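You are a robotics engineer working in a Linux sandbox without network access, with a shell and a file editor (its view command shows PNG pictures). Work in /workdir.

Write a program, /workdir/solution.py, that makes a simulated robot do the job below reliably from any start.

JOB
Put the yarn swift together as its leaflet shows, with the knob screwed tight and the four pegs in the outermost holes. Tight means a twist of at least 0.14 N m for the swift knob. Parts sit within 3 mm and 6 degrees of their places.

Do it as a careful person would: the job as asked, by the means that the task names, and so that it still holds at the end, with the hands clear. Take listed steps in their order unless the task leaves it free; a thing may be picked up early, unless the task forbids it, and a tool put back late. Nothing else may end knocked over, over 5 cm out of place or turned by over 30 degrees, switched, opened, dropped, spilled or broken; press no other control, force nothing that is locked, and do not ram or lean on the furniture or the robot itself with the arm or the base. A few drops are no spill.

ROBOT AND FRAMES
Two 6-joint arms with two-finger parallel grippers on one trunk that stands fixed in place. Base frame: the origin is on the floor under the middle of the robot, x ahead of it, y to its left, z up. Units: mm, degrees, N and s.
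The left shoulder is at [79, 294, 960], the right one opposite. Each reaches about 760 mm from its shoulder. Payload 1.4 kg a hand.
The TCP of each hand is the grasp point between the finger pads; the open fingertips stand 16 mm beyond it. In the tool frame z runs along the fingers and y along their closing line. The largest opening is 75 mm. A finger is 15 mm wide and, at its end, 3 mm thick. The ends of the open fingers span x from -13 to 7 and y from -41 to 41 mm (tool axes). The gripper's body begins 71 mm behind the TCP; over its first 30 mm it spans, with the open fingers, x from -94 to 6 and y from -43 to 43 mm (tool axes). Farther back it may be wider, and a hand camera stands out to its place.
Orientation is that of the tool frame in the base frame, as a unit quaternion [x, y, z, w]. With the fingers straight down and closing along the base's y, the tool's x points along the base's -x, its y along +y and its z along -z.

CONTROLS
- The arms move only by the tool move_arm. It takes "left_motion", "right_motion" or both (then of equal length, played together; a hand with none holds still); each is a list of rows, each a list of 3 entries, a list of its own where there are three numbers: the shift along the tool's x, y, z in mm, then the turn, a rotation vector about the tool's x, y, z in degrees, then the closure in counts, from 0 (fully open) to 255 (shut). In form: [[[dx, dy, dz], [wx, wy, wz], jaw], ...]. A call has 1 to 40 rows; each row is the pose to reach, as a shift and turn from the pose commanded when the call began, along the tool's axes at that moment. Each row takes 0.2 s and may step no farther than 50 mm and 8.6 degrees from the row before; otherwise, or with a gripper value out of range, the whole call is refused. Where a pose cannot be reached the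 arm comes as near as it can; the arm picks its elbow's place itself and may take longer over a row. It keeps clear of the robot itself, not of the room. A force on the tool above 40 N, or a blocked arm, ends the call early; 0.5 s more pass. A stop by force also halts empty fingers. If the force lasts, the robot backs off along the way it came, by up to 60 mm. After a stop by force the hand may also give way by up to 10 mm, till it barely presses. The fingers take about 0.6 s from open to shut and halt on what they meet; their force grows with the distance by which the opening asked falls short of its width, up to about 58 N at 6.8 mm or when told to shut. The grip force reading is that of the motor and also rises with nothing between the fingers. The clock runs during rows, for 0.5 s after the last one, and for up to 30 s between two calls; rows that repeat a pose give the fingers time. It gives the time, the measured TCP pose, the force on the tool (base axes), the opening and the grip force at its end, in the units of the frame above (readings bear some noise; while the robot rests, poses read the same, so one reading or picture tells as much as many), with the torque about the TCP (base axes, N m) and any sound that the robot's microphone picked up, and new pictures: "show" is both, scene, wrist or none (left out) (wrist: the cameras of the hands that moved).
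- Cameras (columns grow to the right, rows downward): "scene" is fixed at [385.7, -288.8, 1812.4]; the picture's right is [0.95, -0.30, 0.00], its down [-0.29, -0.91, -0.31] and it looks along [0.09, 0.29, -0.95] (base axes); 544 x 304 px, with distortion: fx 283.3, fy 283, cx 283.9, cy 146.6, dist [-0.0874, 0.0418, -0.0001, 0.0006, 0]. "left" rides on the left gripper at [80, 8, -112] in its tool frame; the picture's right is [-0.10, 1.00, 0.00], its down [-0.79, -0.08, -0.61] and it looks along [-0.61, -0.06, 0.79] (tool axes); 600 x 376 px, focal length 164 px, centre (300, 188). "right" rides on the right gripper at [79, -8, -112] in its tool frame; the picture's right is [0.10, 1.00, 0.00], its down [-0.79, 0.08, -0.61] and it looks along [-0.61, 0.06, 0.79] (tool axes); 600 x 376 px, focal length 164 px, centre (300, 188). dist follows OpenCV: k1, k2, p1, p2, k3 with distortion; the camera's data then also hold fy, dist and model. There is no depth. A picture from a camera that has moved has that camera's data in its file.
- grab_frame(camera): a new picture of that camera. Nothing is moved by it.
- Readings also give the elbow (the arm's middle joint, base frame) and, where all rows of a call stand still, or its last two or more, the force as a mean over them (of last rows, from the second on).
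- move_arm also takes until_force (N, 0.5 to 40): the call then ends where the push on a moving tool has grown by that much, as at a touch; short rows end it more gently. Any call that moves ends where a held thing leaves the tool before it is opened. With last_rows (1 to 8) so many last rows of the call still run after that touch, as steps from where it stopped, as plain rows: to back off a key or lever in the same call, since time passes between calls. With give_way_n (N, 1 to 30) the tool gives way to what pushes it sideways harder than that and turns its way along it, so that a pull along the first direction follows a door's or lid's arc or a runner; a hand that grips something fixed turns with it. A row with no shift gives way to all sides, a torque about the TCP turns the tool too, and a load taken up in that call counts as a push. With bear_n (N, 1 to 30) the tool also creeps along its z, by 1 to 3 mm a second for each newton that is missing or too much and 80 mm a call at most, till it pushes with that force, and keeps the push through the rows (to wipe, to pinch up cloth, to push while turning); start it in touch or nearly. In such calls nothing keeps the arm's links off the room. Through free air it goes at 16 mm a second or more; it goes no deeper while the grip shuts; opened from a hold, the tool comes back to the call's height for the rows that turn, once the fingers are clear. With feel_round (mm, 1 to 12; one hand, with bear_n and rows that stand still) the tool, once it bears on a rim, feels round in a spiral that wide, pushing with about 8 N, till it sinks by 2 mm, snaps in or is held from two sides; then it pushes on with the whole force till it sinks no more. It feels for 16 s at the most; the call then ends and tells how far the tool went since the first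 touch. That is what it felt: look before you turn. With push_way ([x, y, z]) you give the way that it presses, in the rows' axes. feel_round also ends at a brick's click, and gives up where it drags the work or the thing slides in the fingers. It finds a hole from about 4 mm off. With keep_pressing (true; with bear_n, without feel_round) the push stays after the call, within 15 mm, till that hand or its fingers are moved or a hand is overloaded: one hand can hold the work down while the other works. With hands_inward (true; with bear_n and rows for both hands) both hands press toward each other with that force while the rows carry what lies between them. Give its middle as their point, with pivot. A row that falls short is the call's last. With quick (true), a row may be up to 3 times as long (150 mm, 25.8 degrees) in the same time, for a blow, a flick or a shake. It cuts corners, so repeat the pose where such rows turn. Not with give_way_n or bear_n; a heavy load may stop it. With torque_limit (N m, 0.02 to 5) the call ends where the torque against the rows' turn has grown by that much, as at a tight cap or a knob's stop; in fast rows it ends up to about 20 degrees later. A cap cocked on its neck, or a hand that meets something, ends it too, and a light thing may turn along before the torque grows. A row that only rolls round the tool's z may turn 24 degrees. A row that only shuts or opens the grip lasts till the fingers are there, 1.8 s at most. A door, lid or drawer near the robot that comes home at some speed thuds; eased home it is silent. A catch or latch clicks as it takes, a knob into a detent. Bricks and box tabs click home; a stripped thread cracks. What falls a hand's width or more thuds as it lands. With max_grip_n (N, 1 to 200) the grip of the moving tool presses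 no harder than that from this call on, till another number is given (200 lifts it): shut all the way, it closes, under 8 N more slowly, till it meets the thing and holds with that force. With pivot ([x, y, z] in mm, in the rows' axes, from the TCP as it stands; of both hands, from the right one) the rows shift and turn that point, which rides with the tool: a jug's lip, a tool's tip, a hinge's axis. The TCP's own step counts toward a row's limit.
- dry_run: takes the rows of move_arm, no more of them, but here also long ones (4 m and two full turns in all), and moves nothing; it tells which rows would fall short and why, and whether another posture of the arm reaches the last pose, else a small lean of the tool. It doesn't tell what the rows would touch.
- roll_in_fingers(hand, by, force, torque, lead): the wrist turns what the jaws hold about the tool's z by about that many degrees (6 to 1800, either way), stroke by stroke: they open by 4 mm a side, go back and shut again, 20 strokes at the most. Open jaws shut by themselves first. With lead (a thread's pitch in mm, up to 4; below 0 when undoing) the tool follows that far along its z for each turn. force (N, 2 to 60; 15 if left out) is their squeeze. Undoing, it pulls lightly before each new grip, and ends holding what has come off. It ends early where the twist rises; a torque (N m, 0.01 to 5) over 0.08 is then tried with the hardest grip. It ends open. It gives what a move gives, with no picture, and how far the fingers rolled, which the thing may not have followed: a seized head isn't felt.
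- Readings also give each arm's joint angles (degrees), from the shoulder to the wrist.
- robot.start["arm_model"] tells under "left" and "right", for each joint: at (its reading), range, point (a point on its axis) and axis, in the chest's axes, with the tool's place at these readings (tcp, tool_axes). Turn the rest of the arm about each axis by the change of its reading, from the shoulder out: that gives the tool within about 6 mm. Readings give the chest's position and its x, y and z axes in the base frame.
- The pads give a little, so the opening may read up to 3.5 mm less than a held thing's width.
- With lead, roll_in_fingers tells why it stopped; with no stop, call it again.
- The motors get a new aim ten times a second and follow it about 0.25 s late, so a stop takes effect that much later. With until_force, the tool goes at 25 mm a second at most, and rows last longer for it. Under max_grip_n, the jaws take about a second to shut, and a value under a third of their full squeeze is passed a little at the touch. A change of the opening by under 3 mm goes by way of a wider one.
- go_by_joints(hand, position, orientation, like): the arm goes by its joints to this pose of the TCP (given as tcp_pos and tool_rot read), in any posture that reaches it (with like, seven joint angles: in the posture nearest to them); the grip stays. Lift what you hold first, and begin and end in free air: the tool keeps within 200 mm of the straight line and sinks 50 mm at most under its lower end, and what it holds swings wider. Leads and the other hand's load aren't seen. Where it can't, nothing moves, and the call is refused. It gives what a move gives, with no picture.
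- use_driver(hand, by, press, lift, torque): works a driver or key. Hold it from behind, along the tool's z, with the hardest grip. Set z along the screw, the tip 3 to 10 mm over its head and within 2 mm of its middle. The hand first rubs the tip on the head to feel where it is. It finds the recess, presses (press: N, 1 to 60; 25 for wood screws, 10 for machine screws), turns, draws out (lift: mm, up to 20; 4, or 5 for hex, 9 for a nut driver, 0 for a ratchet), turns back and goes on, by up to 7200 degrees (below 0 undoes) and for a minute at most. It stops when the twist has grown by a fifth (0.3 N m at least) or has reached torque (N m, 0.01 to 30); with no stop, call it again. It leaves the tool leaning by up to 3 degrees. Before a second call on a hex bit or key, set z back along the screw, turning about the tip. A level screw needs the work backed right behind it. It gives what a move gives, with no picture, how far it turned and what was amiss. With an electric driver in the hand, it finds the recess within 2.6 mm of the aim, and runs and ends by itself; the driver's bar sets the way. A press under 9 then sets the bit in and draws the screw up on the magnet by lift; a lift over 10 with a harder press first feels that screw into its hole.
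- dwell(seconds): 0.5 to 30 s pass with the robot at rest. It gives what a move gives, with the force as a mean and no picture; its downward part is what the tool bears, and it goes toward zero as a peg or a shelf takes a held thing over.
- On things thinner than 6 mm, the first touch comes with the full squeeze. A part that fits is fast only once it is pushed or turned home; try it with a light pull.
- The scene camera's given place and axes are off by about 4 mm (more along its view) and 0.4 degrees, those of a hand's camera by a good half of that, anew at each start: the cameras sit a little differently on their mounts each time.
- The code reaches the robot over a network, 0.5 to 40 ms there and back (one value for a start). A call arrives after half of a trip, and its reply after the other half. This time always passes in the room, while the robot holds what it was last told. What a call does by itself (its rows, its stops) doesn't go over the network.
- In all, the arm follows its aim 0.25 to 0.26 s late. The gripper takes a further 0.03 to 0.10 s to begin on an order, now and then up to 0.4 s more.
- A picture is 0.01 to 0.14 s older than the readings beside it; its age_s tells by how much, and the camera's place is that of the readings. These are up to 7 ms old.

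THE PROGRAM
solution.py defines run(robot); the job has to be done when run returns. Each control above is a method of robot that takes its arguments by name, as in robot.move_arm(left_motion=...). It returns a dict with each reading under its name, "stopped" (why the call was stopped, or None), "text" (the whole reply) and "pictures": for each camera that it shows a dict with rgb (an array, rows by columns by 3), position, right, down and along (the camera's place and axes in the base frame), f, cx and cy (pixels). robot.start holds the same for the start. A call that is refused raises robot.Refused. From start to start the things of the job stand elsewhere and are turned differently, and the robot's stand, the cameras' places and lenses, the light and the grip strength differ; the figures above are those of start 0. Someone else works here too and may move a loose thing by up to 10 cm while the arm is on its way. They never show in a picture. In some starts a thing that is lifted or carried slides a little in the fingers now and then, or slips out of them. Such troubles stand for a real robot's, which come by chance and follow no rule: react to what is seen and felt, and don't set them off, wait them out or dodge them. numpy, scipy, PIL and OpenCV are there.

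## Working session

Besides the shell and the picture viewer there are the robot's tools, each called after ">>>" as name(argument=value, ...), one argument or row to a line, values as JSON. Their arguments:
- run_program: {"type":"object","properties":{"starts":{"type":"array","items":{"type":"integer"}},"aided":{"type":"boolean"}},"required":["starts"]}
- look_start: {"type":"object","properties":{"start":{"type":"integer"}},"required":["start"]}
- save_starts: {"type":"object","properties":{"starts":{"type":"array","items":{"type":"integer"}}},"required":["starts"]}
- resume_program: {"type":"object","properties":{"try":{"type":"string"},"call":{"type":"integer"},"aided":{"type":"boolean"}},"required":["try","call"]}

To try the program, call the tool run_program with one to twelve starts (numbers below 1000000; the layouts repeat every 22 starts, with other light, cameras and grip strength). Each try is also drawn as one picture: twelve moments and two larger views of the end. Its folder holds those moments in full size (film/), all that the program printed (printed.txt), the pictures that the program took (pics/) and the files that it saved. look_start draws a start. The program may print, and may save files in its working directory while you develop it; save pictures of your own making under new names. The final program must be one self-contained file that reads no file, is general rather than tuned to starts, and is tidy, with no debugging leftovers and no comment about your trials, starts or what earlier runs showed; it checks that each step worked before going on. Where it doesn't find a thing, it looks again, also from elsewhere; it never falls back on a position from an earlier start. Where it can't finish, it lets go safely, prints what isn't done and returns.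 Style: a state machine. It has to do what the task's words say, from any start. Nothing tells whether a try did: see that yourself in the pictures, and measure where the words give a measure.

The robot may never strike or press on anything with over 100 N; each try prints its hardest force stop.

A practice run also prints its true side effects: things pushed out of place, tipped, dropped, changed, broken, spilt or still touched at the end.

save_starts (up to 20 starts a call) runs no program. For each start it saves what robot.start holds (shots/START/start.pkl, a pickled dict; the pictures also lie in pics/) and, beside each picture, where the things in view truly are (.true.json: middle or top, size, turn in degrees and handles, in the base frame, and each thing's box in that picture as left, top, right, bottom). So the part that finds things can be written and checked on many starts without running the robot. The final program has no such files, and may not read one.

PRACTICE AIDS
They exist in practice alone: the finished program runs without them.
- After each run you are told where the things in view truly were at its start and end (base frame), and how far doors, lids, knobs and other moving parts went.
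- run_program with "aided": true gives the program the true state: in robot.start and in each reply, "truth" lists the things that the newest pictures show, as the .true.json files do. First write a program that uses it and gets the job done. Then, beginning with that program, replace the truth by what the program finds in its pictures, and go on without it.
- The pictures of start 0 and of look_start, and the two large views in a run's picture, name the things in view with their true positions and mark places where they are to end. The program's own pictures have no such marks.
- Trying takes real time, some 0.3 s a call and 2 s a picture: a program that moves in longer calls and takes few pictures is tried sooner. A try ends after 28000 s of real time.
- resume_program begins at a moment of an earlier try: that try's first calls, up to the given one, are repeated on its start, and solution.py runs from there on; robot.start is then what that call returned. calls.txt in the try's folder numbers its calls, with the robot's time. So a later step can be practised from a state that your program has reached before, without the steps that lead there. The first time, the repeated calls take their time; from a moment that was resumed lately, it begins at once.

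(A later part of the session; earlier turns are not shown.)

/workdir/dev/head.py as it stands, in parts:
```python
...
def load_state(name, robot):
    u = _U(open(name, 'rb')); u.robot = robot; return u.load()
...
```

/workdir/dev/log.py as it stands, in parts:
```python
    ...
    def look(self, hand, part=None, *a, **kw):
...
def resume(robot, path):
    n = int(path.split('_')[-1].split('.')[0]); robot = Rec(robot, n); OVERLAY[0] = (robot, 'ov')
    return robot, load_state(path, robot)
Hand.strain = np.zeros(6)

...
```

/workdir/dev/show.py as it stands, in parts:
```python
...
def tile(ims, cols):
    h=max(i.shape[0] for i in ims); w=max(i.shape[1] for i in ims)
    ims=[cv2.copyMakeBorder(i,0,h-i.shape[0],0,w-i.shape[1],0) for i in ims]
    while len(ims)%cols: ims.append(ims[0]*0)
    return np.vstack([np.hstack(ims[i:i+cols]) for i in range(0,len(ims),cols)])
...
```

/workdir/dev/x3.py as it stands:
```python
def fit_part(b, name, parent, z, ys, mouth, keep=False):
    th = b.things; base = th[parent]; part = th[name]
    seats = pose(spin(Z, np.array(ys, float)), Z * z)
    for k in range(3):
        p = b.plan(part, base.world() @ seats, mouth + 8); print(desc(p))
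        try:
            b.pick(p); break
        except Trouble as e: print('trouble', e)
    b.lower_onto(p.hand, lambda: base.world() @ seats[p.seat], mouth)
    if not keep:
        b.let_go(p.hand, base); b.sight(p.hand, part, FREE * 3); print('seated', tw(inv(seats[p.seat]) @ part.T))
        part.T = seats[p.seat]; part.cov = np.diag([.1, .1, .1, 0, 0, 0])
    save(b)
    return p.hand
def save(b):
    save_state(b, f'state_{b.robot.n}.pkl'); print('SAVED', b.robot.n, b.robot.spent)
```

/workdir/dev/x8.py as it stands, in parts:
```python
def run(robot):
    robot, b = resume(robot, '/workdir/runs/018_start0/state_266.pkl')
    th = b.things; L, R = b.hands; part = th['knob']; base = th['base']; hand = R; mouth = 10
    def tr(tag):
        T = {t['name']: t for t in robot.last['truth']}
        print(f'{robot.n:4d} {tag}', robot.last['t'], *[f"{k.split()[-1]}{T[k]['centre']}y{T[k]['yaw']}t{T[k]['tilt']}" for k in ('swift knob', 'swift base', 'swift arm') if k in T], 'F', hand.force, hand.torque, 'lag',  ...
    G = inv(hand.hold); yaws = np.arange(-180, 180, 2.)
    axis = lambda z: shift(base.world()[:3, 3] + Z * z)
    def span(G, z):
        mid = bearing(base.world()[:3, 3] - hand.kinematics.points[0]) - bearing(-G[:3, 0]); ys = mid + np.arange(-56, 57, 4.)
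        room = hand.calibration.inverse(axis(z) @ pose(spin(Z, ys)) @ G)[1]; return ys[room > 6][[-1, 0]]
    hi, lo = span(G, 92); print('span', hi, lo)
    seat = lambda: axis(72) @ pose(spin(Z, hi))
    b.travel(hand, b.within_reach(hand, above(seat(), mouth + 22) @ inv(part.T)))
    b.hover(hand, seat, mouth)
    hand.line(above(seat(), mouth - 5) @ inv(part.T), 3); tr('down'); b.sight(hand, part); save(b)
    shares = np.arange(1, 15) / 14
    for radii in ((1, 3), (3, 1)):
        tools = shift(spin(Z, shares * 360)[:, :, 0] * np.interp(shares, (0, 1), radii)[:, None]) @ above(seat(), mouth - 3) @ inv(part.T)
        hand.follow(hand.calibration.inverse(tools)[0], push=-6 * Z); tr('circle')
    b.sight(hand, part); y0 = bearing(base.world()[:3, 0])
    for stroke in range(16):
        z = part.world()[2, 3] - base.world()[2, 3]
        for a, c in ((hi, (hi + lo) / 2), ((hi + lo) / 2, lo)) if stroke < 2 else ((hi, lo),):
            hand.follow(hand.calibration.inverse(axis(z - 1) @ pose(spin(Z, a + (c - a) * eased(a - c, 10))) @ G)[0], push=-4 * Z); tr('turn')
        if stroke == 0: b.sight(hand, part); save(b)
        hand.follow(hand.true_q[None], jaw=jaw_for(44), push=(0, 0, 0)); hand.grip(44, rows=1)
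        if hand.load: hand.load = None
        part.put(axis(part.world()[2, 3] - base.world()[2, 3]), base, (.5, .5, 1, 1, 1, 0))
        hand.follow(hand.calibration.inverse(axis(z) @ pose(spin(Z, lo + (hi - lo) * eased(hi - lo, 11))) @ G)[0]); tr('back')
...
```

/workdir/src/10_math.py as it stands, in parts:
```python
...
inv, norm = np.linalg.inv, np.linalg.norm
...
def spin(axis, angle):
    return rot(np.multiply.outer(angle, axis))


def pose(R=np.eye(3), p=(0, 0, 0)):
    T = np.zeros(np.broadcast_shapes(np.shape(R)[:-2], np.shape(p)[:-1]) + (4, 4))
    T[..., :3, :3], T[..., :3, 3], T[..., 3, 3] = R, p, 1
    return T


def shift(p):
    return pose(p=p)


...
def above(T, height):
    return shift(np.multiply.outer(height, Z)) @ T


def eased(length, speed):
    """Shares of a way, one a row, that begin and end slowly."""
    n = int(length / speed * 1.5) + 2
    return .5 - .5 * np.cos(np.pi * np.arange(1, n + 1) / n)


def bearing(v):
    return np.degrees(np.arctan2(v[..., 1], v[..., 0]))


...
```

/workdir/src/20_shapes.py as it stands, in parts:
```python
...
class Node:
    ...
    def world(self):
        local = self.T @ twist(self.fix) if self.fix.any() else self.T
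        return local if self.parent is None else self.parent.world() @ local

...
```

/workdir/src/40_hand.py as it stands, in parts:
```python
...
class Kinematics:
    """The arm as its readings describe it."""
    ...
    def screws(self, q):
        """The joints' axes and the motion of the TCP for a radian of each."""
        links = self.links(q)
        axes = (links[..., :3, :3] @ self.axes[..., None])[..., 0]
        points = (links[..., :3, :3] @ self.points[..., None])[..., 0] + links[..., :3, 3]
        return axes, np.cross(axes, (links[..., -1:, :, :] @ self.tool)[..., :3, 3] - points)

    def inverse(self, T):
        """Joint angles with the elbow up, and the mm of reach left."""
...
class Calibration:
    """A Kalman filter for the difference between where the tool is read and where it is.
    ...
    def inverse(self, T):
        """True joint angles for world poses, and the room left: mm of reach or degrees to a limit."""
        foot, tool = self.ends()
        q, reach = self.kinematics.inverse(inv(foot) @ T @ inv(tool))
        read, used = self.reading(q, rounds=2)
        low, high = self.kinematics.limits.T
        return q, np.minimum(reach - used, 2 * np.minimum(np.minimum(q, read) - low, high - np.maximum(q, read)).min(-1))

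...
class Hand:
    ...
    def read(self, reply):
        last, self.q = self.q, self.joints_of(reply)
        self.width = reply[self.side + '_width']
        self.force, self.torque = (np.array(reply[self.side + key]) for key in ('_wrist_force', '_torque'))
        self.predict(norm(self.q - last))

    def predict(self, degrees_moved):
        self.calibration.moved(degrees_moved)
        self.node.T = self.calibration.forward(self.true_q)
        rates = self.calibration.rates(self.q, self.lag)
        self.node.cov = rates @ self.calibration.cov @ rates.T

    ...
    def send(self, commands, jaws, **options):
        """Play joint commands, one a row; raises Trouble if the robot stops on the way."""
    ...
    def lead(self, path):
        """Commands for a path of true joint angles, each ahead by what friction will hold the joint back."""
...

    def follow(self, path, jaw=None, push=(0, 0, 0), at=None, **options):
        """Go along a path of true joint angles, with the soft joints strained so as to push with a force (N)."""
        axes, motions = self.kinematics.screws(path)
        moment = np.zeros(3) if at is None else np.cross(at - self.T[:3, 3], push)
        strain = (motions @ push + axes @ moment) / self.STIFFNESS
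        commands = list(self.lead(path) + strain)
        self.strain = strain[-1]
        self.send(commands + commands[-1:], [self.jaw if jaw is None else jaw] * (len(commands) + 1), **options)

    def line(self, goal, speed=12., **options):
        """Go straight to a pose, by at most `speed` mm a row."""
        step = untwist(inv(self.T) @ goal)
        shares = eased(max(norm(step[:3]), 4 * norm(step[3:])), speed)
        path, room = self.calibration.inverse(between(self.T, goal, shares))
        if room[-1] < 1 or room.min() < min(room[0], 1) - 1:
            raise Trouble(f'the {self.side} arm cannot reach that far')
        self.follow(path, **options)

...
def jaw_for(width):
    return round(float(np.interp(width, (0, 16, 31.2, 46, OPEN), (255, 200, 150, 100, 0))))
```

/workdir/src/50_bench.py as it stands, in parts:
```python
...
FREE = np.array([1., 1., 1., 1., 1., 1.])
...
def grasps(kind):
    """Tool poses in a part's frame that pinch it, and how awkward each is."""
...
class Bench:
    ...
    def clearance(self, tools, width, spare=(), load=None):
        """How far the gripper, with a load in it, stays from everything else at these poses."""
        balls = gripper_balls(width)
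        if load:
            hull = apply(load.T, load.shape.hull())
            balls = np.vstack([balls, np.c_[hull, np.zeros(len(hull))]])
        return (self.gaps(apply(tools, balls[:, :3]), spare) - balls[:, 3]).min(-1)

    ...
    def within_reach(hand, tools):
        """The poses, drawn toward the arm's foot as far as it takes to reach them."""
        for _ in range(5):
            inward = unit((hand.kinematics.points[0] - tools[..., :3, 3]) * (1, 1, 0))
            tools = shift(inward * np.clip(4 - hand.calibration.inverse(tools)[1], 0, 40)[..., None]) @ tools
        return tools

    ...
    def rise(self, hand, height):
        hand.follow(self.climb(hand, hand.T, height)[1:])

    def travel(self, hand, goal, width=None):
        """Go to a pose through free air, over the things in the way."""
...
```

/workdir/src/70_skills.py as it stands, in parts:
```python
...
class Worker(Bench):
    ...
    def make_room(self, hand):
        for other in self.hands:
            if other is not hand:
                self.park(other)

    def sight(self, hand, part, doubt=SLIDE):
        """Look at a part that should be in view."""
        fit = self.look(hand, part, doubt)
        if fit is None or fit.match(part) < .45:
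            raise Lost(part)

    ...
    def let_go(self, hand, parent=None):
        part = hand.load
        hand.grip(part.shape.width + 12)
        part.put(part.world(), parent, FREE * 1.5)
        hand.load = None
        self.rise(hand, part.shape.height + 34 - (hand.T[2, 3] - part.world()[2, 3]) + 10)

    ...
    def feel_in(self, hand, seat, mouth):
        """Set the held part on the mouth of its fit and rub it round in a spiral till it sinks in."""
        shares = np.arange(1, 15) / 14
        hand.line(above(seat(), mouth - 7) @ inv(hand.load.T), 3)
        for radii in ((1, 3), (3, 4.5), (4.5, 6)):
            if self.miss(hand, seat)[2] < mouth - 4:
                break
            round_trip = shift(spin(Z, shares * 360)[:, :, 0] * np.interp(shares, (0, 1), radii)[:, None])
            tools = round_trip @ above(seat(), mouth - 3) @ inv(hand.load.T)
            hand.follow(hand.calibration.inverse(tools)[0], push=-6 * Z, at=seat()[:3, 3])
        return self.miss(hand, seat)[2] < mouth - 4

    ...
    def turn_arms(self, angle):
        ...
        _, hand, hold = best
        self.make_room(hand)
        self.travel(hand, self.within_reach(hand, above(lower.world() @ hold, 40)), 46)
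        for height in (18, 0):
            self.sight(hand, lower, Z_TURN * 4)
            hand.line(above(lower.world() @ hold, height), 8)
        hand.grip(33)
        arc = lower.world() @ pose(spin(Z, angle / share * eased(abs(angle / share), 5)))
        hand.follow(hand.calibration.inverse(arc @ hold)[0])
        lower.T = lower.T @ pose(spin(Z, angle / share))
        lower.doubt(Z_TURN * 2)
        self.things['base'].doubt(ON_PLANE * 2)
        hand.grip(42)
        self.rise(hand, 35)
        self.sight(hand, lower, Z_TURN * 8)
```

```bash
cd /workdir; python - <<'E'
s=open('dev/log.py').read()
s=s.replace("    return robot, load_state(path, robot)\n","""    b = load_state(path, robot)
    for h in b.hands:
        if len(h.calibration.x) == 42:
            o = h.calibration.x; h.kinematics = Kinematics(pickle.load(open('/workdir/shots/0/start.pkl', 'rb')), h.side); C = h.calibration = Calibration(h.kinematics); C.cov *= .1
            C.x[:24:4], C.x[C.SHIFT], C.x[C.FOOT] = dict(left=([-0.22, 0.58, 0.57, 0.99, -2.52, 1.66], [6.25, 6.3, 2.71], [.66, -1.06, -1.38, 0.09, -0.9, 0.27]), right=([-0.02, 0.01, -0.28, -5.2, 0.48, 2.51], [-19.6, -0.75, 1.53], [-3.6, .8, -0.78, -0.13, -0.49, -0.1]))[h.side]
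            h.predict(0)
    return robot, b
""")
open('dev/log.py','w').write(s)
s=open('dev/x8.py').read()
s=s.replace("np.arange(-56, 57, 4.)","np.arange(-48, 49, 4.)").replace("room > 6","room > 10").replace("    G = inv(hand.hold);","    b.look(hand); b.look(hand)\n    G = inv(hand.hold);").replace("range(16)","range(12)")
open('dev/x8.py','w').write(s)
E
dev/mk dev/head.py dev/log.py dev/x3.py dev/x8.py
```

```text
(no output)
```

>>> resume_program(
  try="018_start0",
  call=266,
  aided=true,
)

```text
start 0: the program ran to its end; ended at 533 s after 93 calls; force stops 0; side effects: swift knob is still touched; picture: runs/024_start0/film.png
truly, at the start (base frame, mm): cross foot middle [373.0, -214.0, 759.0], turned 83.0 degrees; nylon spacer middle [526.0, -386.0, 757.0], turned -2.0 degrees; wooden washer middle [543.0, -237.0, 755.0], turned 76.0 degrees; swift arm middle [587.0, 53.0, 758.0], turned -90.0 degrees; swift arm middle [648.0, -7.0, 758.0], turned -90.0 degrees; skein peg middle [472.0, 353.0, 816.0], turned -90.0 degrees; skein peg middle [472.0, 303.0, 816.0], turned -90.0 degrees; skein peg middle [472.0, 253.0, 816.0], turned -90.0 degrees; skein peg middle [472.0, 203.0, 816.0], turned -90.0 degrees; swift knob middle [565.0, -291.0, 759.0], turned -40.0 degrees; swift base middle [472.0, 23.0, 790.0], turned -45.0 degrees; blue parts board middle [522.0, 23.0, 754.0], turned -90.0 degrees
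truly, at the end (base frame, mm): cross foot middle [452.0, 6.0, 778.0], turned 45.0 degrees; nylon spacer middle [453.0, 7.0, 799.0], turned 102.0 degrees; wooden washer middle [456.0, 9.0, 834.0], turned 136.0 degrees; swift arm middle [455.0, 8.0, 819.0], turned -47.0 degrees; swift arm middle [455.0, 8.0, 819.0], turned 44.0 degrees; skein peg middle [472.0, 353.0, 816.0], turned -90.0 degrees; skein peg middle [472.0, 303.0, 816.0], turned -90.0 degrees; skein peg middle [472.0, 253.0, 816.0], turned -90.0 degrees; skein peg middle [472.0, 203.0, 816.0], turned -93.0 degrees; swift knob middle [457.0, 10.0, 855.0], turned -16.0 degrees; swift base middle [454.0, 7.0, 809.0], turned -45.0 degrees; blue parts board middle [522.0, 23.0, 754.0], turned -90.0 degrees; yarn swift leaflet middle [857.0, 79.0, 873.0], turned -78.0 degrees
323046394035416
 335 turn 492.9 knob[473.0, 22.0, 837.0]y173.0t0 base[473.0, 22.0, 790.0]y-45.0t0 arm[473.0, 22.0, 800.0]y44.0t180 F [-3.3 -3.   3.7] [-0.03 -0.02  0.05] lag [ 0.17  1.04 -0.84  0.39  0.27  1.04] []
 338 back 498.1 knob[473.0, 23.0, 837.0]y173.0t0 base[473.0, 23.0, 790.0]y-45.0t0 arm[473.0, 22.0, 800.0]y44.0t180 F [-8.3 -4.2 -0.3] [-0.02  0.   -0.05] lag [-0.19  0.94 -0.88  0.3  -0.46 -0.38] []
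 339 r run        0.85 tcp[469.9  17.8 847. ] F[-8.3 -4.2 -0.3] w43.3 base 0.91/56 [473.2  22.3 759. ] y-45.5 t0.0 TRUE d[  0.2  -0.7 -31. ] y-45 t0
     knob z 78.58069602402792 lower -47.293259982023486
 341 turn 503.3 knob[473.0, 23.0, 836.0]y109.0t0 base[473.0, 23.0, 790.0]y-45.0t0 arm[473.0, 22.0, 800.0]y44.0t180 F [-3.7 -2.9  4.4] [-0.07 -0.1   0.08] lag [ 0.06  1.21 -1.18  0.47  0.43  0.7 ] []
 344 back 508.5 knob[473.0, 23.0, 836.0]y109.0t0 base[473.0, 23.0, 790.0]y-45.0t0 arm[473.0, 22.0, 800.0]y44.0t180 F [-2.5 -1.1 -0.3] [-0.05  0.   -0.02] lag [-0.26  1.27 -1.29  0.75 -0.6  -0.55] []
 345 r run        0.87 tcp[470.9  18.1 847.8] F[-2.5 -1.1 -0.3] w43.3 base 0.92/56 [473.1  22.8 759. ] y-45.4 t0.0 TRUE d[  0.1  -0.2 -31. ] y-45 t0
     knob z 78.39364011601168 lower -47.26756367838718
 347 turn 513.7 knob[473.0, 23.0, 836.0]y46.0t0 base[473.0, 23.0, 790.0]y-45.0t0 arm[473.0, 22.0, 800.0]y44.0t180 F [-3.6 -2.7  5.5] [-0.11 -0.11  0.09] lag [ 0.07  1.36 -1.31  0.53  0.13  0.95] []
 350 back 518.9 knob[473.0, 23.0, 836.0]y46.0t0 base[473.0, 23.0, 790.0]y-45.0t0 arm[473.0, 22.0, 800.0]y44.0t180 F [-2.7 -1.6  1.1] [ 0.   -0.01 -0.04] lag [-0.2   0.67 -0.33  0.01 -0.59 -0.51] []
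 351 r run        0.85 tcp[470.7  18.2 846.5] F[-2.7 -1.6  1.1] w44.1 base 0.91/55 [473.2  22.5 759. ] y-45.5 t0.0 TRUE d[  0.2  -0.5 -31. ] y-45 t0
     knob z 78.18732326589014 lower -47.31500214705613
 353 turn 524.1 knob[473.0, 23.0, 836.0]y-17.0t0 base[473.0, 23.0, 790.0]y-45.0t0 arm[473.0, 22.0, 800.0]y44.0t180 F [-3.6 -3.1  3.6] [-0.04 -0.01  0.04] lag [ 0.18  1.22 -1.27  0.68  0.56  1.15] []
 356 back 529.3 knob[473.0, 23.0, 836.0]y-17.0t0 base[473.0, 23.0, 790.0]y-45.0t0 arm[473.0, 22.0, 800.0]y44.0t180 F [-4.9 -2.2  0. ] [-0.06 -0.04 -0.03] lag [-0.19  0.85 -0.52  0.14 -0.59 -0.51] []
 357 r run        0.87 tcp[471.   17.8 847.3] F[-4.9 -2.2  0. ] w43.3 base 0.92/55 [473.2  22.6 759. ] y-45.4 t0.0 TRUE d[  0.2  -0.4 -31. ] y-45 t0
     knob z 78.0042624891626 lower -47.265551632645504
SAVED 359 {'grab_frame': 24.533459186553955, 'move_arm': 389.41051411628723}
```

```bash
cd /workdir; cut -c1-260 runs/024_start0/printed.txt | head -60
```

```text
 267 r run        0.92 tcp[ 561.9 -291.7  791.1] F[-0.2 -1.1 -1.3] w30.0 knob 0.89/15 [ 566.3 -291.4  782.9] y-40.0 t0.8 TRUE d[ 0.3 -0.4 -0.1] y-40 t0
 268 r run        0.93 tcp[ 562.  -291.7  791.2] F[-0.2 -1.1 -1.3] w30.0 knob 0.83/15 [ 566.3 -291.4  782.9] y-40.0 t0.8 TRUE d[ 0.3 -0.4 -0.1] y-40 t0
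span 21.034938260093192 -42.96506173990681
 270 r hover      0.83 tcp[470.6  15.9 870.2] F[-1.5 -1.4  0. ] w30.0 knob 0.94/16 [472.4  19.8 861.9] y20.8 t0.3 TRUE d[ 0.4 -0.2  0.9] y21 t1 miss[-1.4 -1.8 30.9 -0.1 -0.2 -0.3]
 272 r hover      0.82 tcp[469.7  16.8 855.7] F[-4.  -2.2 -0.7] w30.0 knob 0.93/16 [471.5  20.6 847.4] y21.3 t0.6 TRUE d[-0.5 -0.4  0.4] y22 t2 miss[-2.1 -0.8 16.4 -0.5  0.4  0.2]
 274 r hover      0.82 tcp[470.6  18.9 853.4] F[0.7 0.7 1.4] w30.0 knob 0.93/16 [472.3  22.8 845.2] y21.5 t0.2 TRUE d[ 0.3 -1.2  1.2] y22 t1 miss[-0.3  1.4 14.2  0.2  0.   0.4]
 276 r hover      0.83 tcp[469.9  18.4 851.3] F[1.  1.  0.2] w30.0 knob 0.94/17 [471.6  22.2 843.2] y21.2 t0.2 TRUE d[-0.4 -0.8  1.2] y22 t1 miss[-1.3  1.  12.2 -0.   0.2  0.2]
 278 r hover      0.84 tcp[470.5  17.5 852.6] F[0.1 1.  1. ] w30.0 knob 0.86/16 [472.2  21.4 844.4] y21.1 t0.4 TRUE d[ 0.2 -1.6  1.4] y22 t1 miss[-1.   0.1 13.4 -0.1  0.4  0.1]
 279 down 395.3 knob[473.0, 23.0, 838.0]y22.0t1 base[472.0, 23.0, 790.0]y-45.0t1 arm[473.0, 22.0, 800.0]y44.0t180 F [3.9 2.7 1.3] [ 0.11  0.03 -0.02] lag [-0.01  0.03  0.57 -0.81  0.55  0.51] []
 280 r run        0.84 tcp[471.2  17.7 847.3] F[3.9 2.7 1.3] w30.0 knob 0.53/16 [472.9  21.6 839.5] y21.2 t0.3 TRUE d[-0.1 -1.4  1.5] y22 t1 miss[-0.1  0.2  8.5 -0.1  0.3  0.1]
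SAVED 280 {'grab_frame': 9.186061143875122, 'move_arm': 29.459584712982178}
 281 circle 399.2 knob[473.0, 23.0, 838.0]y21.0t1 base[473.0, 23.0, 790.0]y-45.0t1 arm[473.0, 22.0, 800.0]y44.0t180 F [-5.6 -2.8  6.5] [ 0.01 -0.35 -0.04] lag [-0.2   1.04 -1.02  0.14  0.12 -0.33] []
 282 circle 402.7 knob[473.0, 23.0, 838.0]y21.0t0 base[473.0, 23.0, 790.0]y-45.0t0 arm[473.0, 22.0, 800.0]y44.0t180 F [-5.4 -3.2  5.5] [-0.04 -0.24  0.01] lag [-0.11  0.85 -0.81  0.24  0.04 -0.15] []
 283 r run        0.84 tcp[471.1  17.8 847.1] F[-5.4 -3.2  5.5] w30.0 knob 0.53/16 [472.8  21.7 839.2] y21.1 t0.1 TRUE d[-0.2 -1.3  1.2] y21 t0 miss[0.  0.3 8.2 0.1 0.1 0. ]
 284 turn 405.6 knob[472.0, 22.0, 838.0]y-10.0t0 base[472.0, 22.0, 790.0]y-45.0t0 arm[473.0, 22.0, 800.0]y44.0t180 F [-1.  -0.4  2.1] [-0.11 -0.08  0.1 ] lag [ 0.25 -0.35 -0.78  0.43  0.69  1.07] []
 285 turn 408.0 knob[472.0, 22.0, 838.0]y-42.0t0 base[472.0, 22.0, 790.0]y-45.0t0 arm[473.0, 22.0, 800.0]y44.0t180 F [-3.1 -2.5  3.9] [ 0.04 -0.01  0.04] lag [ 0.07  0.69 -0.5   0.33  0.42  0.86] []
 286 r run        0.83 tcp[467.4  21.9 846.2] F[-3.1 -2.5  3.9] w30.0 knob 0.53/16 [471.8  22.1 838.4] y-42.2 t1.0 TRUE d[-0.2  0.1  0.4] y-42 t0 miss[ -0.6   0.8   7.4   0.3  -1.  -63.2]
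SAVED 286 {'grab_frame': 11.699955701828003, 'move_arm': 80.01580739021301}
 289 back 413.8 knob[472.0, 22.0, 838.0]y-42.0t0 base[472.0, 22.0, 790.0]y-45.0t0 arm[473.0, 22.0, 800.0]y44.0t180 F [1.5 1.3 0.3] [-0.05  0.   -0.04] lag [-0.18  0.78 -0.59  0.47 -0.56 -0.45] []
 290 r run        0.83 tcp[470.8  17.5 849. ] F[1.5 1.3 0.3] w43.3 base 0.92/55 [472.9  21.7 759. ] y-45.4 t0.0 TRUE d[  0.9  -0.3 -31. ] y-45 t0
     knob z 78.44895516594241 lower -47.22772169483107
 292 turn 417.8 knob[472.0, 22.0, 838.0]y-73.0t0 base[472.0, 22.0, 790.0]y-45.0t0 arm[473.0, 22.0, 800.0]y44.0t180 F [ 1.1 -0.2  4.6] [-0.12  0.    0.07] lag [ 0.05 -0.48  0.18 -0.67  0.26  0.95] []
 293 turn 420.2 knob[472.0, 22.0, 838.0]y-105.0t0 base[472.0, 22.0, 790.0]y-45.0t0 arm[473.0, 22.0, 800.0]y44.0t180 F [-2.7 -2.9  5.2] [-0.01  0.05  0.06] lag [ 0.1   1.13 -0.63  0.09  0.25  1.03] []
 296 back 425.3 knob[473.0, 23.0, 838.0]y-105.0t0 base[473.0, 23.0, 790.0]y-45.0t0 arm[473.0, 22.0, 800.0]y44.0t180 F [-3.3 -1.9  0.1] [-0.02 -0.03 -0.05] lag [-0.11  1.02 -0.99  0.63 -0.46 -0.26] []
 297 r run        0.85 tcp[471.   16.7 846.9] F[-3.3 -1.9  0.1] w43.3 base 0.92/55 [473.   21.7 759. ] y-45.5 t0.0 TRUE d[ -0.   -1.3 -31. ] y-45 t0
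     knob z 79.14809089018435 lower -47.311755498833534
 299 turn 430.6 knob[473.0, 23.0, 838.0]y-168.0t0 base[473.0, 23.0, 790.0]y-45.0t0 arm[473.0, 22.0, 800.0]y44.0t180 F [-3.8 -3.9  3.4] [-0.06 -0.17  0.08] lag [ 0.08  0.81 -0.66  0.34  0.27  1.07] []
 302 back 435.7 knob[473.0, 22.0, 838.0]y-168.0t0 base[473.0, 22.0, 790.0]y-45.0t0 arm[473.0, 22.0, 800.0]y44.0t180 F [-3.6 -2.8  0.3] [-0.03 -0.01 -0.02] lag [-0.26  0.72 -0.28  0.1  -0.41 -0.36] []
 303 r run        0.84 tcp[470.6  18.3 847.9] F[-3.6 -2.8  0.3] w43.3 base 0.92/55 [473.1  22.1 759. ] y-45.3 t0.0 TRUE d[  0.1   0.1 -31. ] y-45 t0
     knob z 79.43091410181545 lower -47.27229899738357
 305 turn 441.0 knob[473.0, 23.0, 837.0]y129.0t0 base[473.0, 23.0, 790.0]y-45.0t0 arm[473.0, 22.0, 800.0]y44.0t180 F [-2.5 -1.8  5.3] [ 0.01 -0.02  0.05] lag [ 0.14  0.95 -0.79  0.4   0.54  1.18] []
 308 back 446.1 knob[473.0, 23.0, 837.0]y129.0t0 base[473.0, 23.0, 790.0]y-45.0t0 arm[473.0, 22.0, 800.0]y44.0t180 F [-3.1 -1.7  0.3] [-0.01 -0.03 -0.03] lag [-0.29  1.08 -0.96  0.52 -0.79 -0.5 ] []
 309 r run        0.84 tcp[470.8  17.9 848.5] F[-3.1 -1.7  0.3] w43.7 base 0.92/54 [473.1  22.2 759. ] y-45.4 t0.0 TRUE d[  0.1  -0.8 -31. ] y-45 t0
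     knob z 79.40836518802053 lower -47.24821207939197
 311 turn 451.4 knob[473.0, 22.0, 837.0]y66.0t0 base[473.0, 22.0, 790.0]y-45.0t0 arm[473.0, 22.0, 800.0]y44.0t180 F [-3.8 -3.5  4.5] [ 0.02 -0.09  0.02] lag [ 0.15  1.   -0.68  0.19  0.51  0.92] []
 314 back 456.6 knob[473.0, 22.0, 837.0]y66.0t0 base[473.0, 22.0, 790.0]y-45.0t0 arm[473.0, 22.0, 800.0]y44.0t180 F [-1.6 -0.3  1.1] [-0.01  0.01 -0.07] lag [-0.25  0.88 -0.81  0.54 -0.54 -0.33] []
 315 r run        0.85 tcp[471.   18.4 847.3] F[-1.6 -0.3  1.1] w43.7 base 0.92/55 [473.2  22.2 759. ] y-45.5 t0.0 TRUE d[  0.2   0.2 -31. ] y-45 t0
     knob z 79.27980017068803 lower -47.27034063820606
 317 turn 461.8 knob[473.0, 22.0, 837.0]y3.0t0 base[473.0, 22.0, 790.0]y-45.0t0 arm[473.0, 22.0, 800.0]y44.0t180 F [-4.8 -3.1  4.8] [-0.11 -0.04  0.08] lag [ 0.13  0.99 -1.01  0.57  0.29  0.86] []
 320 back 466.9 knob[473.0, 22.0, 837.0]y3.0t0 base[473.0, 22.0, 790.0]y-45.0t0 arm[473.0, 22.0, 800.0]y44.0t180 F [-0.3 -0.5  0.6] [-0.05 -0.04 -0.03] lag [-0.29  0.95 -1.17  0.83 -0.47 -0.53] []
 321 r run        0.86 tcp[470.7  18.8 846.3] F[-0.3 -0.5  0.6] w44.1 base 0.92/55 [473.1  22.4 759. ] y-45.5 t0.0 TRUE d[  0.1   0.4 -31. ] y-45 t0
     knob z 79.1107822673419 lower -47.279513919458786
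 323 turn 472.1 knob[473.0, 22.0, 837.0]y-61.0t0 base[473.0, 23.0, 790.0]y-46.0t0 arm[473.0, 22.0, 800.0]y44.0t180 F [-3.4 -3.1  3.4] [-0.03  0.    0.06] lag [ 0.1   0.71 -0.63  0.35  0.16  0.7 ] []
 326 back 477.3 knob[473.0, 23.0, 837.0]y-61.0t0 base[473.0, 23.0, 790.0]y-46.0t0 arm[473.0, 22.0, 800.0]y44.0t180 F [-4.9 -2.3 -0.8] [-0.02 -0.02 -0.01] lag [-0.26  1.13 -0.98  0.21 -0.69 -0.44] []
 327 r run        0.84 tcp[469.7  17.4 848.5] F[-4.9 -2.3 -0.8] w43.7 base 0.91/55 [473.2  22.5 759. ] y-45.5 t0.0 TRUE d[  0.2  -0.5 -31. ] y-46 t0
     knob z 78.93973417795439 lower -47.20214601129207
 329 turn 482.6 knob[473.0, 23.0, 837.0]y-124.0t0 base[473.0, 23.0, 790.0]y-46.0t0 arm[473.0, 22.0, 800.0]y44.0t180 F [-3.7 -2.5  4.2] [-0.02 -0.12  0.09] lag [ 0.06  0.86 -0.19 -0.49  0.38  0.74] []
 332 back 487.7 knob[473.0, 23.0, 837.0]y-124.0t0 base[473.0, 23.0, 790.0]y-46.0t0 arm[473.0, 22.0, 800.0]y44.0t180 F [-1.4  0.   0.5] [-0.02  0.01 -0.05] lag [-0.26  0.68 -0.23  0.02 -0.58 -0.45] []
 333 r run        0.88 tcp[471.4  18.7 847.7] F[-1.4  0.   0.5] w43.7 base 0.92/55 [473.1  22.5 759. ] y-45.6 t0.0 TRUE d[  0.1  -0.5 -31. ] y-46 t0
     knob z 78.76692288877825 lower -47.323046394035416
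 335 turn 492.9 knob[473.0, 22.0, 837.0]y173.0t0 base[473.0, 22.0, 790.0]y-45.0t0 arm[473.0, 22.0, 800.0]y44.0t180 F [-3.3 -3.   3.7] [-0.03 -0.02  0.05] lag [ 0.17  1.04 -0.84  0.39  0.27  1.04] []
 338 back 498.1 knob[473.0, 23.0, 837.0]y173.0t0 base[473.0, 23.0, 790.0]y-45.0t0 arm[473.0, 22.0, 800.0]y44.0t180 F [-8.3 -4.2 -0.3] [-0.02  0.   -0.05] lag [-0.19  0.94 -0.88  0.3  -0.46 -0.38] []
 339 r run        0.85 tcp[469.9  17.8 847. ] F[-8.3 -4.2 -0.3] w43.3 base 0.91/56 [473.2  22.3 759. ] y-45.5 t0.0 TRUE d[  0.2  -0.7 -31. ] y-45 t0
     knob z 78.58069602402792 lower -47.293259982023486
 341 turn 503.3 knob[473.0, 23.0, 836.0]y109.0t0 base[473.0, 23.0, 790.0]y-45.0t0 arm[473.0, 22.0, 800.0]y44.0t180 F [-3.7 -2.9  4.4] [-0.07 -0.1   0.08] lag [ 0.06  1.21 -1.18  0.47  0.43  0.7 ] []
 344 back 508.5 knob[473.0, 23.0, 836.0]y109.0t0 base[473.0, 23.0, 790.0]y-45.0t0 arm[473.0, 22.0, 800.0]y44.0t180 F [-2.5 -1.1 -0.3] [-0.05  0.   -0.02] lag [-0.26  1.27 -1.29  0.75 -0.6  -0.55] []
 345 r run        0.87 tcp[470.9  18.1 847.8] F[-2.5 -1.1 -0.3] w43.3 base 0.92/56 [473.1  22.8 759. ] y-45.4 t0.0 TRUE d[  0.1  -0.2 -31. ] y-45 t0
     knob z 78.39364011601168 lower -47.26756367838718
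 347 turn 513.7 knob[473.0, 23.0, 836.0]y46.0t0 base[473.0, 23.0, 790.0]y-45.0t0 arm[473.0, 22.0, 800.0]y44.0t180 F [-3.6 -2.7  5.5] [-0.11 -0.11  0.09] lag [ 0.07  1.36 -1.31  0.53  0.13  0.95] []
 350 back 518.9 knob[473.0, 23.0, 836.0]y46.0t0 base[473.0, 23.0, 790.0]y-45.0t0 arm[473.0, 22.0, 800.0]y44.0t180 F [-2.7 -1.6  1.1] [ 0.   -0.01 -0.04] lag [-0.2   0.67 -0.33  0.01 -0.59 -0.51] []
```

```bash
cd /workdir; python - <<'E'
s=open('src/40_hand.py').read()
a=s.index('    def follow('); b=s.index('    def line(')
s=s[:a]+'''    def follow(self, path, jaw=None, push=(0, 0, 0), at=None, **options):
        """Go along a path of true joint angles, with the soft joints strained so as to push with a force (N)."""
        axes, motions = self.kinematics.screws(path)
        moment = np.zeros(3) if at is None else np.cross(at - self.T[:3, 3], push)
        strain = (motions @ push + axes @ moment) / self.STIFFNESS
        commands, jaws = self.lead(path) + strain, np.broadcast_to(self.jaw if jaw is None else jaw, len(path))
        self.strain = strain[-1]
        self.send([*commands, commands[-1]], [*jaws, jaws[-1]], **options)

    def trace(self, tools, wait=0, **options):
        """Go through poses, one a row, after some rows in which only the fingers move."""
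        path = self.calibration.inverse(tools)[0]
        self.follow(np.vstack([np.tile(self.true_q, (wait, 1)), path]), **options)

'''+s[b:]
open('src/40_hand.py','w').write(s)
s=open('src/70_skills.py').read()
s=s.replace("hand.follow(hand.calibration.inverse(tools)[0], push=-6 * Z, at=seat()[:3, 3])","hand.trace(tools, push=-6 * Z, at=seat()[:3, 3])").replace("hand.follow(hand.calibration.inverse(arc @ hold)[0])","hand.trace(arc @ hold)")
s=s.rstrip('\n')+'''

    def on_bolt(self, height, yaw=0.):
        return shift(self.things['base'].world()[:3, 3] + Z * height) @ pose(spin(Z, yaw))

    def stroke(self, hand, hold):
        """The first and last yaw of the widest clockwise turn of the knob that a hand can follow."""
        yaws = bearing(self.on_bolt(0)[:3, 3] - hand.kinematics.points[0]) - bearing(-hold[:3, 0]) + np.arange(-90, 91, 4)
        tools = self.on_bolt(72, yaws) @ hold
        room = np.minimum(hand.calibration.inverse(tools)[1], hand.calibration.inverse(above(tools, 20))[1] + 4)
        blocked = np.flatnonzero(np.r_[1, (room < 10) | (self.clearance(tools, 44, [self.things['knob']]) < 1), 1])
        i = np.argmax(np.diff(blocked))
        return yaws[max(blocked[i + 1] - 2, 0)], yaws[blocked[i]]


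'''
open('src/70_skills.py','w').write(s)
E
cat > dev/x12.py <<'E'
def run(robot):
    robot, b = resume(robot, '/workdir/runs/024_start0/state_286.pkl')
    th = b.things; L, R = b.hands; part = th['knob']; base = th['base']; hand = R
    def tr(tag):
        T = {t['name']: t for t in robot.last['truth']}
        print(f'{robot.n:4d} {tag}', robot.last['t'], *[f"{k.split()[-1]}{T[k]['centre']}y{T[k]['yaw']}t{T[k]['tilt']}" for k in ('swift knob', 'swift base', 'swift arm') if k in T], 'F', hand.force, hand.torque, 'lag', (hand.lag - hand.strain)[3:], 'w', hand.width, robot.last[hand.side + '_grip_force'], [l for l in robot.last['text'].split('\n') if not l.startswith(('left', 'right', 'chest', 't:'))])
        return T['swift knob']['yaw']
    z0 = hand.T[2, 3]; hand.line(above(hand.T, 10), 4); tr('pull'); print('rose', hand.T[2, 3] - z0)
    hand.line(above(hand.T, z0 - hand.T[2, 3]), 4)
    b.let_go(hand, base); b.sight(hand, part, FREE * 3)
    holds = grasps('knob')[0][:13]
    opts = [(hi - lo, i, k, hi, lo) for k, h in enumerate(b.hands) for i, G in enumerate(holds) for hi, lo in [b.stroke(h, G)]]
    print([(int(o[0]), o[1] * 6 - 24, o[2]) for o in opts])
    span, i, k, hi, lo = max(opts); hand, G = b.hands[k], above(holds[i], 2)
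    b.make_room(hand); z = 79.
    b.travel(hand, b.within_reach(hand, b.on_bolt(z + 35, hi) @ G), 46); b.sight(hand, part)
    hand.line(b.on_bolt(z, hi) @ G, 6); F = 12; last = None; saved = False
    for n in range(45):
        b.look(hand, part, FREE * 2)
        if z < 73.2 and not saved: save(b); saved = True
        hand.trace(b.on_bolt(z, hi - span * eased(span, 12)) @ G, 5, jaw=255, push=-3 * Z, max_grip_n=F); y = tr(f'turn F{F}')
        z = max(72, z - span / 360)
        if hand.torque[2] > .17: break
        hand.trace(b.on_bolt(z, lo + span * eased(span, 16)) @ G, 3, jaw=jaw_for(46)); print('      back', hand.torque)
    hand.trace(b.on_bolt(z, lo + span * eased(span, 16)) @ G, 3, jaw=jaw_for(46)); tr('back'); b.look(hand, part, FREE * 2); save(b)
    for F in (12, 18, 26, 40, 58):
        hand.trace(b.on_bolt(z, hi - 30 * eased(30, 8)) @ G, 5, jaw=255, push=-3 * Z, max_grip_n=F); tr(f'turn F{F}')
        hand.trace(b.on_bolt(z, hi - 30 + 30 * eased(30, 12)) @ G, 3, jaw=jaw_for(46)); tr('back')
    b.rise(hand, 40)
E
dev/mk dev/head.py dev/log.py dev/x3.py dev/x12.py
```

```text
(no output)
```

>>> resume_program(
  try="024_start0",
  call=286,
  aided=true,
)

```text
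start 0: the program ran to its end; ended at 672 s after 69 calls; force stops 0; side effects: none; picture: runs/025_start0/film.png
truly, at the start (base frame, mm): cross foot middle [373.0, -214.0, 759.0], turned 83.0 degrees; nylon spacer middle [526.0, -386.0, 757.0], turned -2.0 degrees; wooden washer middle [543.0, -237.0, 755.0], turned 76.0 degrees; swift arm middle [587.0, 53.0, 758.0], turned -90.0 degrees; swift arm middle [648.0, -7.0, 758.0], turned -90.0 degrees; skein peg middle [472.0, 353.0, 816.0], turned -90.0 degrees; skein peg middle [472.0, 303.0, 816.0], turned -90.0 degrees; skein peg middle [472.0, 253.0, 816.0], turned -90.0 degrees; skein peg middle [472.0, 203.0, 816.0], turned -90.0 degrees; swift knob middle [565.0, -291.0, 759.0], turned -40.0 degrees; swift base middle [472.0, 23.0, 790.0], turned -45.0 degrees; blue parts board middle [522.0, 23.0, 754.0], turned -90.0 degrees
truly, at the end (base frame, mm): cross foot middle [451.0, 17.0, 759.0], turned -136.0 degrees; nylon spacer middle [452.0, 17.0, 780.0], turned -43.0 degrees; wooden washer middle [452.0, 17.0, 815.0], turned 90.0 degrees; swift arm middle [451.0, 17.0, 800.0], turned -90.0 degrees; swift arm middle [451.0, 17.0, 800.0], turned -1.0 degrees; skein peg middle [472.0, 353.0, 816.0], turned -90.0 degrees; skein peg middle [472.0, 303.0, 816.0], turned -90.0 degrees; skein peg middle [472.0, 253.0, 816.0], turned -90.0 degrees; skein peg middle [475.0, 203.0, 816.0], turned -103.0 degrees; swift knob middle [451.0, 17.0, 832.0], turned -160.0 degrees; swift base middle [451.0, 17.0, 790.0], turned 133.0 degrees; blue parts board middle [522.0, 23.0, 754.0], turned -90.0 degrees; yarn swift leaflet middle [857.0, 79.0, 873.0], turned -78.0 degrees
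TRUE d[ 3.5 -0.1  1.8] y129 t0
 342 turn F12 634.4 knob[466.0, 19.0, 832.0]y-48.0t0 base[466.0, 19.0, 790.0]y-115.0t0 arm[466.0, 18.0, 800.0]y6.0t180 F [-4.4  1.9 -0.5] [-0.05 -0.04  0.27] lag [ 0.75 -0.05 -1.59] w 30.8 15.3 []
 343 back 641.9 knob[466.0, 19.0, 832.0]y-48.0t0 base[466.0, 19.0, 790.0]y-115.0t0 arm[466.0, 18.0, 800.0]y6.0t180 F [-3.1  3.8 -0.7] [ 0.03  0.   -0.04] lag [1.1  0.02 0.48] w 45.6 0.0 []
 344 l run        FAIL tcp[468.5  19.  845.1] F[-3.1  3.8 -0.7] w45.6
SAVED 344 {'move_arm': 408.2241439819336, 'grab_frame': 11.848227500915527}
 345 turn F12 645.1 knob[464.0, 18.0, 832.0]y-62.0t0 base[464.0, 18.0, 790.0]y-129.0t0 arm[463.0, 18.0, 800.0]y6.0t180 F [ 3.  -3.8 -0.7] [ 0.05 -0.05  0.28] lag [ 0.46 -0.86 -2.66] w 31.5 12.5 []
 346 back 647.6 knob[464.0, 18.0, 832.0]y-62.0t0 base[464.0, 18.0, 790.0]y-129.0t0 arm[463.0, 18.0, 800.0]y6.0t180 F [-3.2  5.2 -0.5] [-0.02  0.02  0.  ] lag [1.06 0.04 0.49] w 45.6 0.0 []
 347 turn F18 650.7 knob[460.0, 18.0, 832.0]y-76.0t0 base[460.0, 18.0, 790.0]y-143.0t0 arm[459.0, 18.0, 800.0]y3.0t180 F [ 2.1 -3.3 -1.1] [-0.02 -0.1   0.24] lag [ 0.29 -0.48 -1.95] w 30.8 16.2 []
 348 back 653.3 knob[460.0, 18.0, 832.0]y-76.0t0 base[460.0, 18.0, 790.0]y-143.0t0 arm[459.0, 18.0, 800.0]y3.0t180 F [-3.8  4.4  0. ] [ 0.01 -0.04 -0.04] lag [ 1.2  -0.15  0.62] w 45.6 0.0 []
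 349 turn F26 656.4 knob[459.0, 17.0, 832.0]y-104.0t0 base[459.0, 17.0, 790.0]y-171.0t0 arm[459.0, 17.0, 800.0]y6.0t180 F [ 3.1 -4.3  1.8] [0.04 0.07 0.28] lag [-0.32 -0.33 -2.34] w 30.8 22.7 []
 350 back 658.9 knob[459.0, 17.0, 832.0]y-104.0t0 base[459.0, 17.0, 790.0]y-171.0t0 arm[459.0, 17.0, 800.0]y6.0t180 F [-3.5  3.6  0.4] [ 0.   -0.05 -0.05] lag [ 1.12 -0.02  0.88] w 45.6 0.1 []
 351 turn F40 662.0 knob[455.0, 16.0, 832.0]y-133.0t0 base[455.0, 16.0, 790.0]y161.0t0 arm[455.0, 16.0, 800.0]y4.0t180 F [ 0.4 -1.5 -0.1] [ 0.05 -0.13  0.19] lag [-0.32 -0.21 -1.73] w 30.8 35.0 []
 352 back 664.5 knob[455.0, 16.0, 832.0]y-133.0t0 base[455.0, 16.0, 790.0]y161.0t0 arm[455.0, 16.0, 800.0]y4.0t180 F [-6.9  7.3 -0.8] [-0.02 -0.04  0.01] lag [ 0.45 -0.05  0.32] w 45.6 0.0 []
 353 turn F58 667.7 knob[452.0, 17.0, 832.0]y-160.0t0 base[451.0, 17.0, 790.0]y133.0t0 arm[451.0, 17.0, 800.0]y-1.0t180 F [ 1.5 -3.3  3.1] [0.13 0.13 0.44] lag [-1.73 -0.8  -2.53] w 29.6 57.6 []
 354 back 670.2 knob[451.0, 17.0, 832.0]y-160.0t0 base[451.0, 17.0, 790.0]y133.0t0 arm[451.0, 17.0, 800.0]y-1.0t180 F [-5.5  7.  -1.3] [-0.01 -0.04 -0.05] lag [0.79 0.18 1.13] w 45.6 0.4 []
```

```bash
cd /workdir; cut -c1-250 runs/025_start0/printed.txt | head -24
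```

```text
 287 pull 409.7 knob[469.0, 20.0, 838.0]y-42.0t1 base[468.0, 19.0, 790.0]y-45.0t1 arm[469.0, 19.0, 800.0]y43.0t180 F [-2.7 -3.2 -5.1] [ 0.04 -0.12  0.05] lag [0.79 0.38 0.27] w 30.0 58.2 []
rose 0.7490377449513517
 291 r run        0.69 tcp[465.1  20.6 893.8] F[ 0.4  0.1 -1.7] w42.2 knob 0.82/27 [468.5  20.7 840.2] y-42.5 t0.7 TRUE d[0.5 1.7 2.2] y-42 t0
[(0, -24, 0), (0, -18, 0), (4, -12, 0), (8, -6, 0), (12, 0, 0), (40, 6, 0), (180, 12, 0), (180, 18, 0), (180, 24, 0), (180, 30, 0), (172, 36, 0), (172, 42, 0), (164, 48, 0), (0, -24, 1), (0, -18, 1), (0, -12, 1), (0, -6, 1), (0, 0, 1), (0, 6, 1), (0,
 294 l run        0.85 tcp[469.9  29.  880.5] F[-3.6  4.3 -1.4] w45.6 knob 0.77/32 [469.8  19.6 840. ] y-42.4 t0.8 TRUE d[1.8 0.6 2. ] y-42 t0
 296 l run        0.84 tcp[469.3  20.1 849.4] F[ 1.1 -1.4  0.9] w45.6 knob 0.70/30 [470.   19.8 839.6] y-42.3 t0.9 TRUE d[2.  0.8 1.6] y-42 t0
 298 turn F12 441.2 knob[468.0, 20.0, 838.0]y137.0t0 base[467.0, 19.0, 790.0]y-47.0t0 arm[467.0, 19.0, 800.0]y43.0t180 F [-5.   2.9  0.5] [-0.13 -0.16  0.05] lag [ 0.29 -0.6  -0.38] w 31.2 9.3 []
      back [ 0.   -0.05 -0.05]
 300 l run        0.83 tcp[471.5  16.9 851.5] F[-4.2  4.4 -0.5] w45.2 knob 0.71/31 [470.   19.9 839.4] y-42.4 t0.9 TRUE d[3.  0.9 2.4] y137 t0
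 302 turn F12 458.9 knob[467.0, 19.0, 837.0]y-44.0t0 base[467.0, 19.0, 790.0]y-47.0t0 arm[467.0, 20.0, 800.0]y43.0t180 F [-0.2  0.2  1.2] [ 0.   -0.08  0.05] lag [-0.42 -0.37 -0.12] w 31.2 15.9 []
      back [-0.01  0.01  0.01]
 304 l run        0.83 tcp[470.1  18.3 850.5] F[-3.   3.6 -0.3] w46.0 knob 0.67/30 [469.9  20.  839.3] y-42.5 t1.0 TRUE d[2.9 1.  2.3] y-44 t0
 306 turn F12 476.5 knob[467.0, 19.0, 837.0]y135.0t0 base[467.0, 19.0, 790.0]y-47.0t0 arm[467.0, 19.0, 800.0]y43.0t180 F [-5.6  3.2 -0.6] [-0.16 -0.19  0.04] lag [ 0.16 -0.51 -0.35] w 31.2 13.2 []
      back [ 0.01 -0.04 -0.07]
 308 l run        0.84 tcp[471.1  17.4 849.6] F[-3.2  4.  -0.8] w45.2 knob 0.63/31 [469.7  19.7 838. ] y-42.6 t1.5 TRUE d[ 2.7 -0.3  2. ] y135 t0
 310 turn F12 494.1 knob[467.0, 20.0, 836.0]y-46.0t0 base[467.0, 20.0, 790.0]y-47.0t0 arm[467.0, 20.0, 800.0]y43.0t180 F [-4.9  2.9  0.3] [-0.11 -0.19  0.05] lag [ 1.11 -0.94 -0.04] w 31.2 16.4 []
      back [ 0.01 -0.03 -0.03]
 312 l run        0.81 tcp[470.4  18.3 849. ] F[-3.9  4.1 -0.6] w46.0 knob 0.66/29 [469.7  19.9 837.7] y-42.7 t1.6 TRUE d[ 2.7 -0.1  1.7] y-46 t0
 314 turn F12 511.8 knob[467.0, 20.0, 836.0]y133.0t0 base[467.0, 20.0, 790.0]y-47.0t0 arm[467.0, 20.0, 800.0]y43.0t180 F [-6.4  3.1 -0.8] [-0.11 -0.19  0.08] lag [ 0.91 -0.59 -0.25] w 30.8 15.2 []
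      back [ 0.01  0.   -0.01]
 316 l run        0.82 tcp[470.3  17.6 849. ] F[-4.2  4.8 -0.9] w46.0 knob 0.66/30 [469.7  20.1 837.6] y-42.8 t1.6 TRUE d[3.7 0.1 2.6] y133 t0
 318 turn F12 529.4 knob[466.0, 20.0, 835.0]y-48.0t0 base[466.0, 20.0, 790.0]y-47.0t0 arm[467.0, 20.0, 800.0]y43.0t180 F [-5.7  3.6  0. ] [-0.13 -0.15  0.07] lag [ 0.37 -0.52 -0.24] w 30.8 14.7 []
      back [-0.02  0.01 -0.01]
 320 l run        0.81 tcp[469.8  19.1 847.6] F[-4.   4.7 -1.4] w46.0 knob 0.81/29 [469.6  20.5 836.3] y-42.9 t1.6 TRUE d[3.6 0.5 1.3] y-48 t0
```

```bash
cd /workdir; cut -c1-230 runs/025_start0/printed.txt | sed -n 25,46p | grep -v "back \["; grep -n "^ *29[6-9]\|^ *30[0-2]" runs/025_start0/calls.txt
```

```text
 322 turn F12 547.1 knob[465.0, 21.0, 835.0]y130.0t0 base[465.0, 21.0, 790.0]y-48.0t0 arm[466.0, 20.0, 800.0]y43.0t180 F [-6.1  2.8 -0.4] [-0.17 -0.25  0.07] lag [ 0.8  -0.96 -0.1 ] w 30.8 16.5 []
 324 l run        0.79 tcp[470.1  18.  847.4] F[0.  0.6 0.7] w45.6 knob 0.80/31 [469.5  20.9 836.1] y-43.0 t1.5 TRUE d[ 4.5 -0.1  2.1] y130 t0
 326 turn F12 564.5 knob[465.0, 21.0, 834.0]y-50.0t0 base[465.0, 21.0, 790.0]y-48.0t0 arm[465.0, 20.0, 800.0]y43.0t180 F [-0.8  1.3  0.9] [ 0.03 -0.04  0.06] lag [ 0.98 -0.75 -0.77] w 30.8 10.5 []
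 328 l run        0.81 tcp[470.5  18.4 847.4] F[-3.5  4.6  0.1] w46.0 knob 0.82/29 [468.4  19.8 835.3] y-43.1 t3.1 TRUE d[ 3.4 -1.2  1.3] y-50 t0
 330 turn F12 582.0 knob[465.0, 21.0, 833.0]y130.0t0 base[465.0, 21.0, 790.0]y-48.0t0 arm[465.0, 20.0, 800.0]y43.0t180 F [-4.9  3.1 -0.1] [-0.14 -0.17  0.02] lag [ 0.38 -0.27 -0.11] w 30.8 15.0 []
 332 l run        0.82 tcp[470.1  17.6 846.2] F[-2.2  3.4 -0.1] w45.6 knob 0.83/27 [468.4  20.  835.1] y-43.2 t3.0 TRUE d[ 3.4 -1.   2.1] y130 t0
 334 turn F12 599.5 knob[465.0, 21.0, 833.0]y-51.0t0 base[465.0, 21.0, 790.0]y-48.0t0 arm[465.0, 20.0, 800.0]y43.0t180 F [-6.2  3.2  0.7] [-0.14 -0.25  0.03] lag [ 0.68 -0.74 -0.41] w 30.8 15.4 []
 336 l run        0.83 tcp[468.8  18.8 845.9] F[-3.8  4.4 -1.2] w45.6 knob 0.79/25 [468.3  20.2 835. ] y-43.3 t2.7 TRUE d[ 3.3 -0.8  2. ] y-51 t0
 338 turn F12 616.8 knob[465.0, 21.0, 833.0]y129.0t0 base[465.0, 21.0, 790.0]y-48.0t0 arm[465.0, 20.0, 800.0]y43.0t180 F [-4.2  2.3  0. ] [-0.06 -0.06  0.04] lag [ 0.68 -0.88 -0.37] w 30.8 15.7 []
 340 l run        0.80 tcp[469.   18.4 846.1] F[-3.5  4.6 -0.2] w45.6 knob 0.88/28 [468.5  20.9 833.8] y-43.4 t1.8 TRUE d[ 3.5 -0.1  1.8] y129 t0
 342 turn F12 634.4 knob[466.0, 19.0, 832.0]y-48.0t0 base[466.0, 19.0, 790.0]y-115.0t0 arm[466.0, 18.0, 800.0]y6.0t180 F [-4.4  1.9 -0.5] [-0.05 -0.04  0.27] lag [ 0.75 -0.05 -1.59] w 30.8 15.3 []
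 343 back 641.9 knob[466.0, 19.0, 832.0]y-48.0t0 base[466.0, 19.0, 790.0]y-115.0t0 arm[466.0, 18.0, 800.0]y6.0t180 F [-3.1  3.8 -0.7] [ 0.03  0.   -0.04] lag [1.1  0.02 0.48] w 45.6 0.0 []
 344 l run        FAIL tcp[468.5  19.  845.1] F[-3.1  3.8 -0.7] w45.6
SAVED 344 {'move_arm': 408.2241439819336, 'grab_frame': 11.848227500915527}
 345 turn F12 645.1 knob[464.0, 18.0, 832.0]y-62.0t0 base[464.0, 18.0, 790.0]y-129.0t0 arm[463.0, 18.0, 800.0]y6.0t180 F [ 3.  -3.8 -0.7] [ 0.05 -0.05  0.28] lag [ 0.46 -0.86 -2.66] w 31.5 12.5 []
 346 back 647.6 knob[464.0, 18.0, 832.0]y-62.0t0 base[464.0, 18.0, 790.0]y-129.0t0 arm[463.0, 18.0, 800.0]y6.0t180 F [-3.2  5.2 -0.5] [-0.02  0.02  0.  ] lag [1.06 0.04 0.49] w 45.6 0.0 []
 347 turn F18 650.7 knob[460.0, 18.0, 832.0]y-76.0t0 base[460.0, 18.0, 790.0]y-143.0t0 arm[459.0, 18.0, 800.0]y3.0t180 F [ 2.1 -3.3 -1.1] [-0.02 -0.1   0.24] lag [ 0.29 -0.48 -1.95] w 30.8 16.2 []
296:296 430.8 s grab_frame
297:297 440.1 s move_arm
298:298 441.2 s move_arm
299:299 448.7 s move_arm
300:300 448.7 s grab_frame
301:301 457.8 s move_arm
302:302 458.9 s move_arm
```

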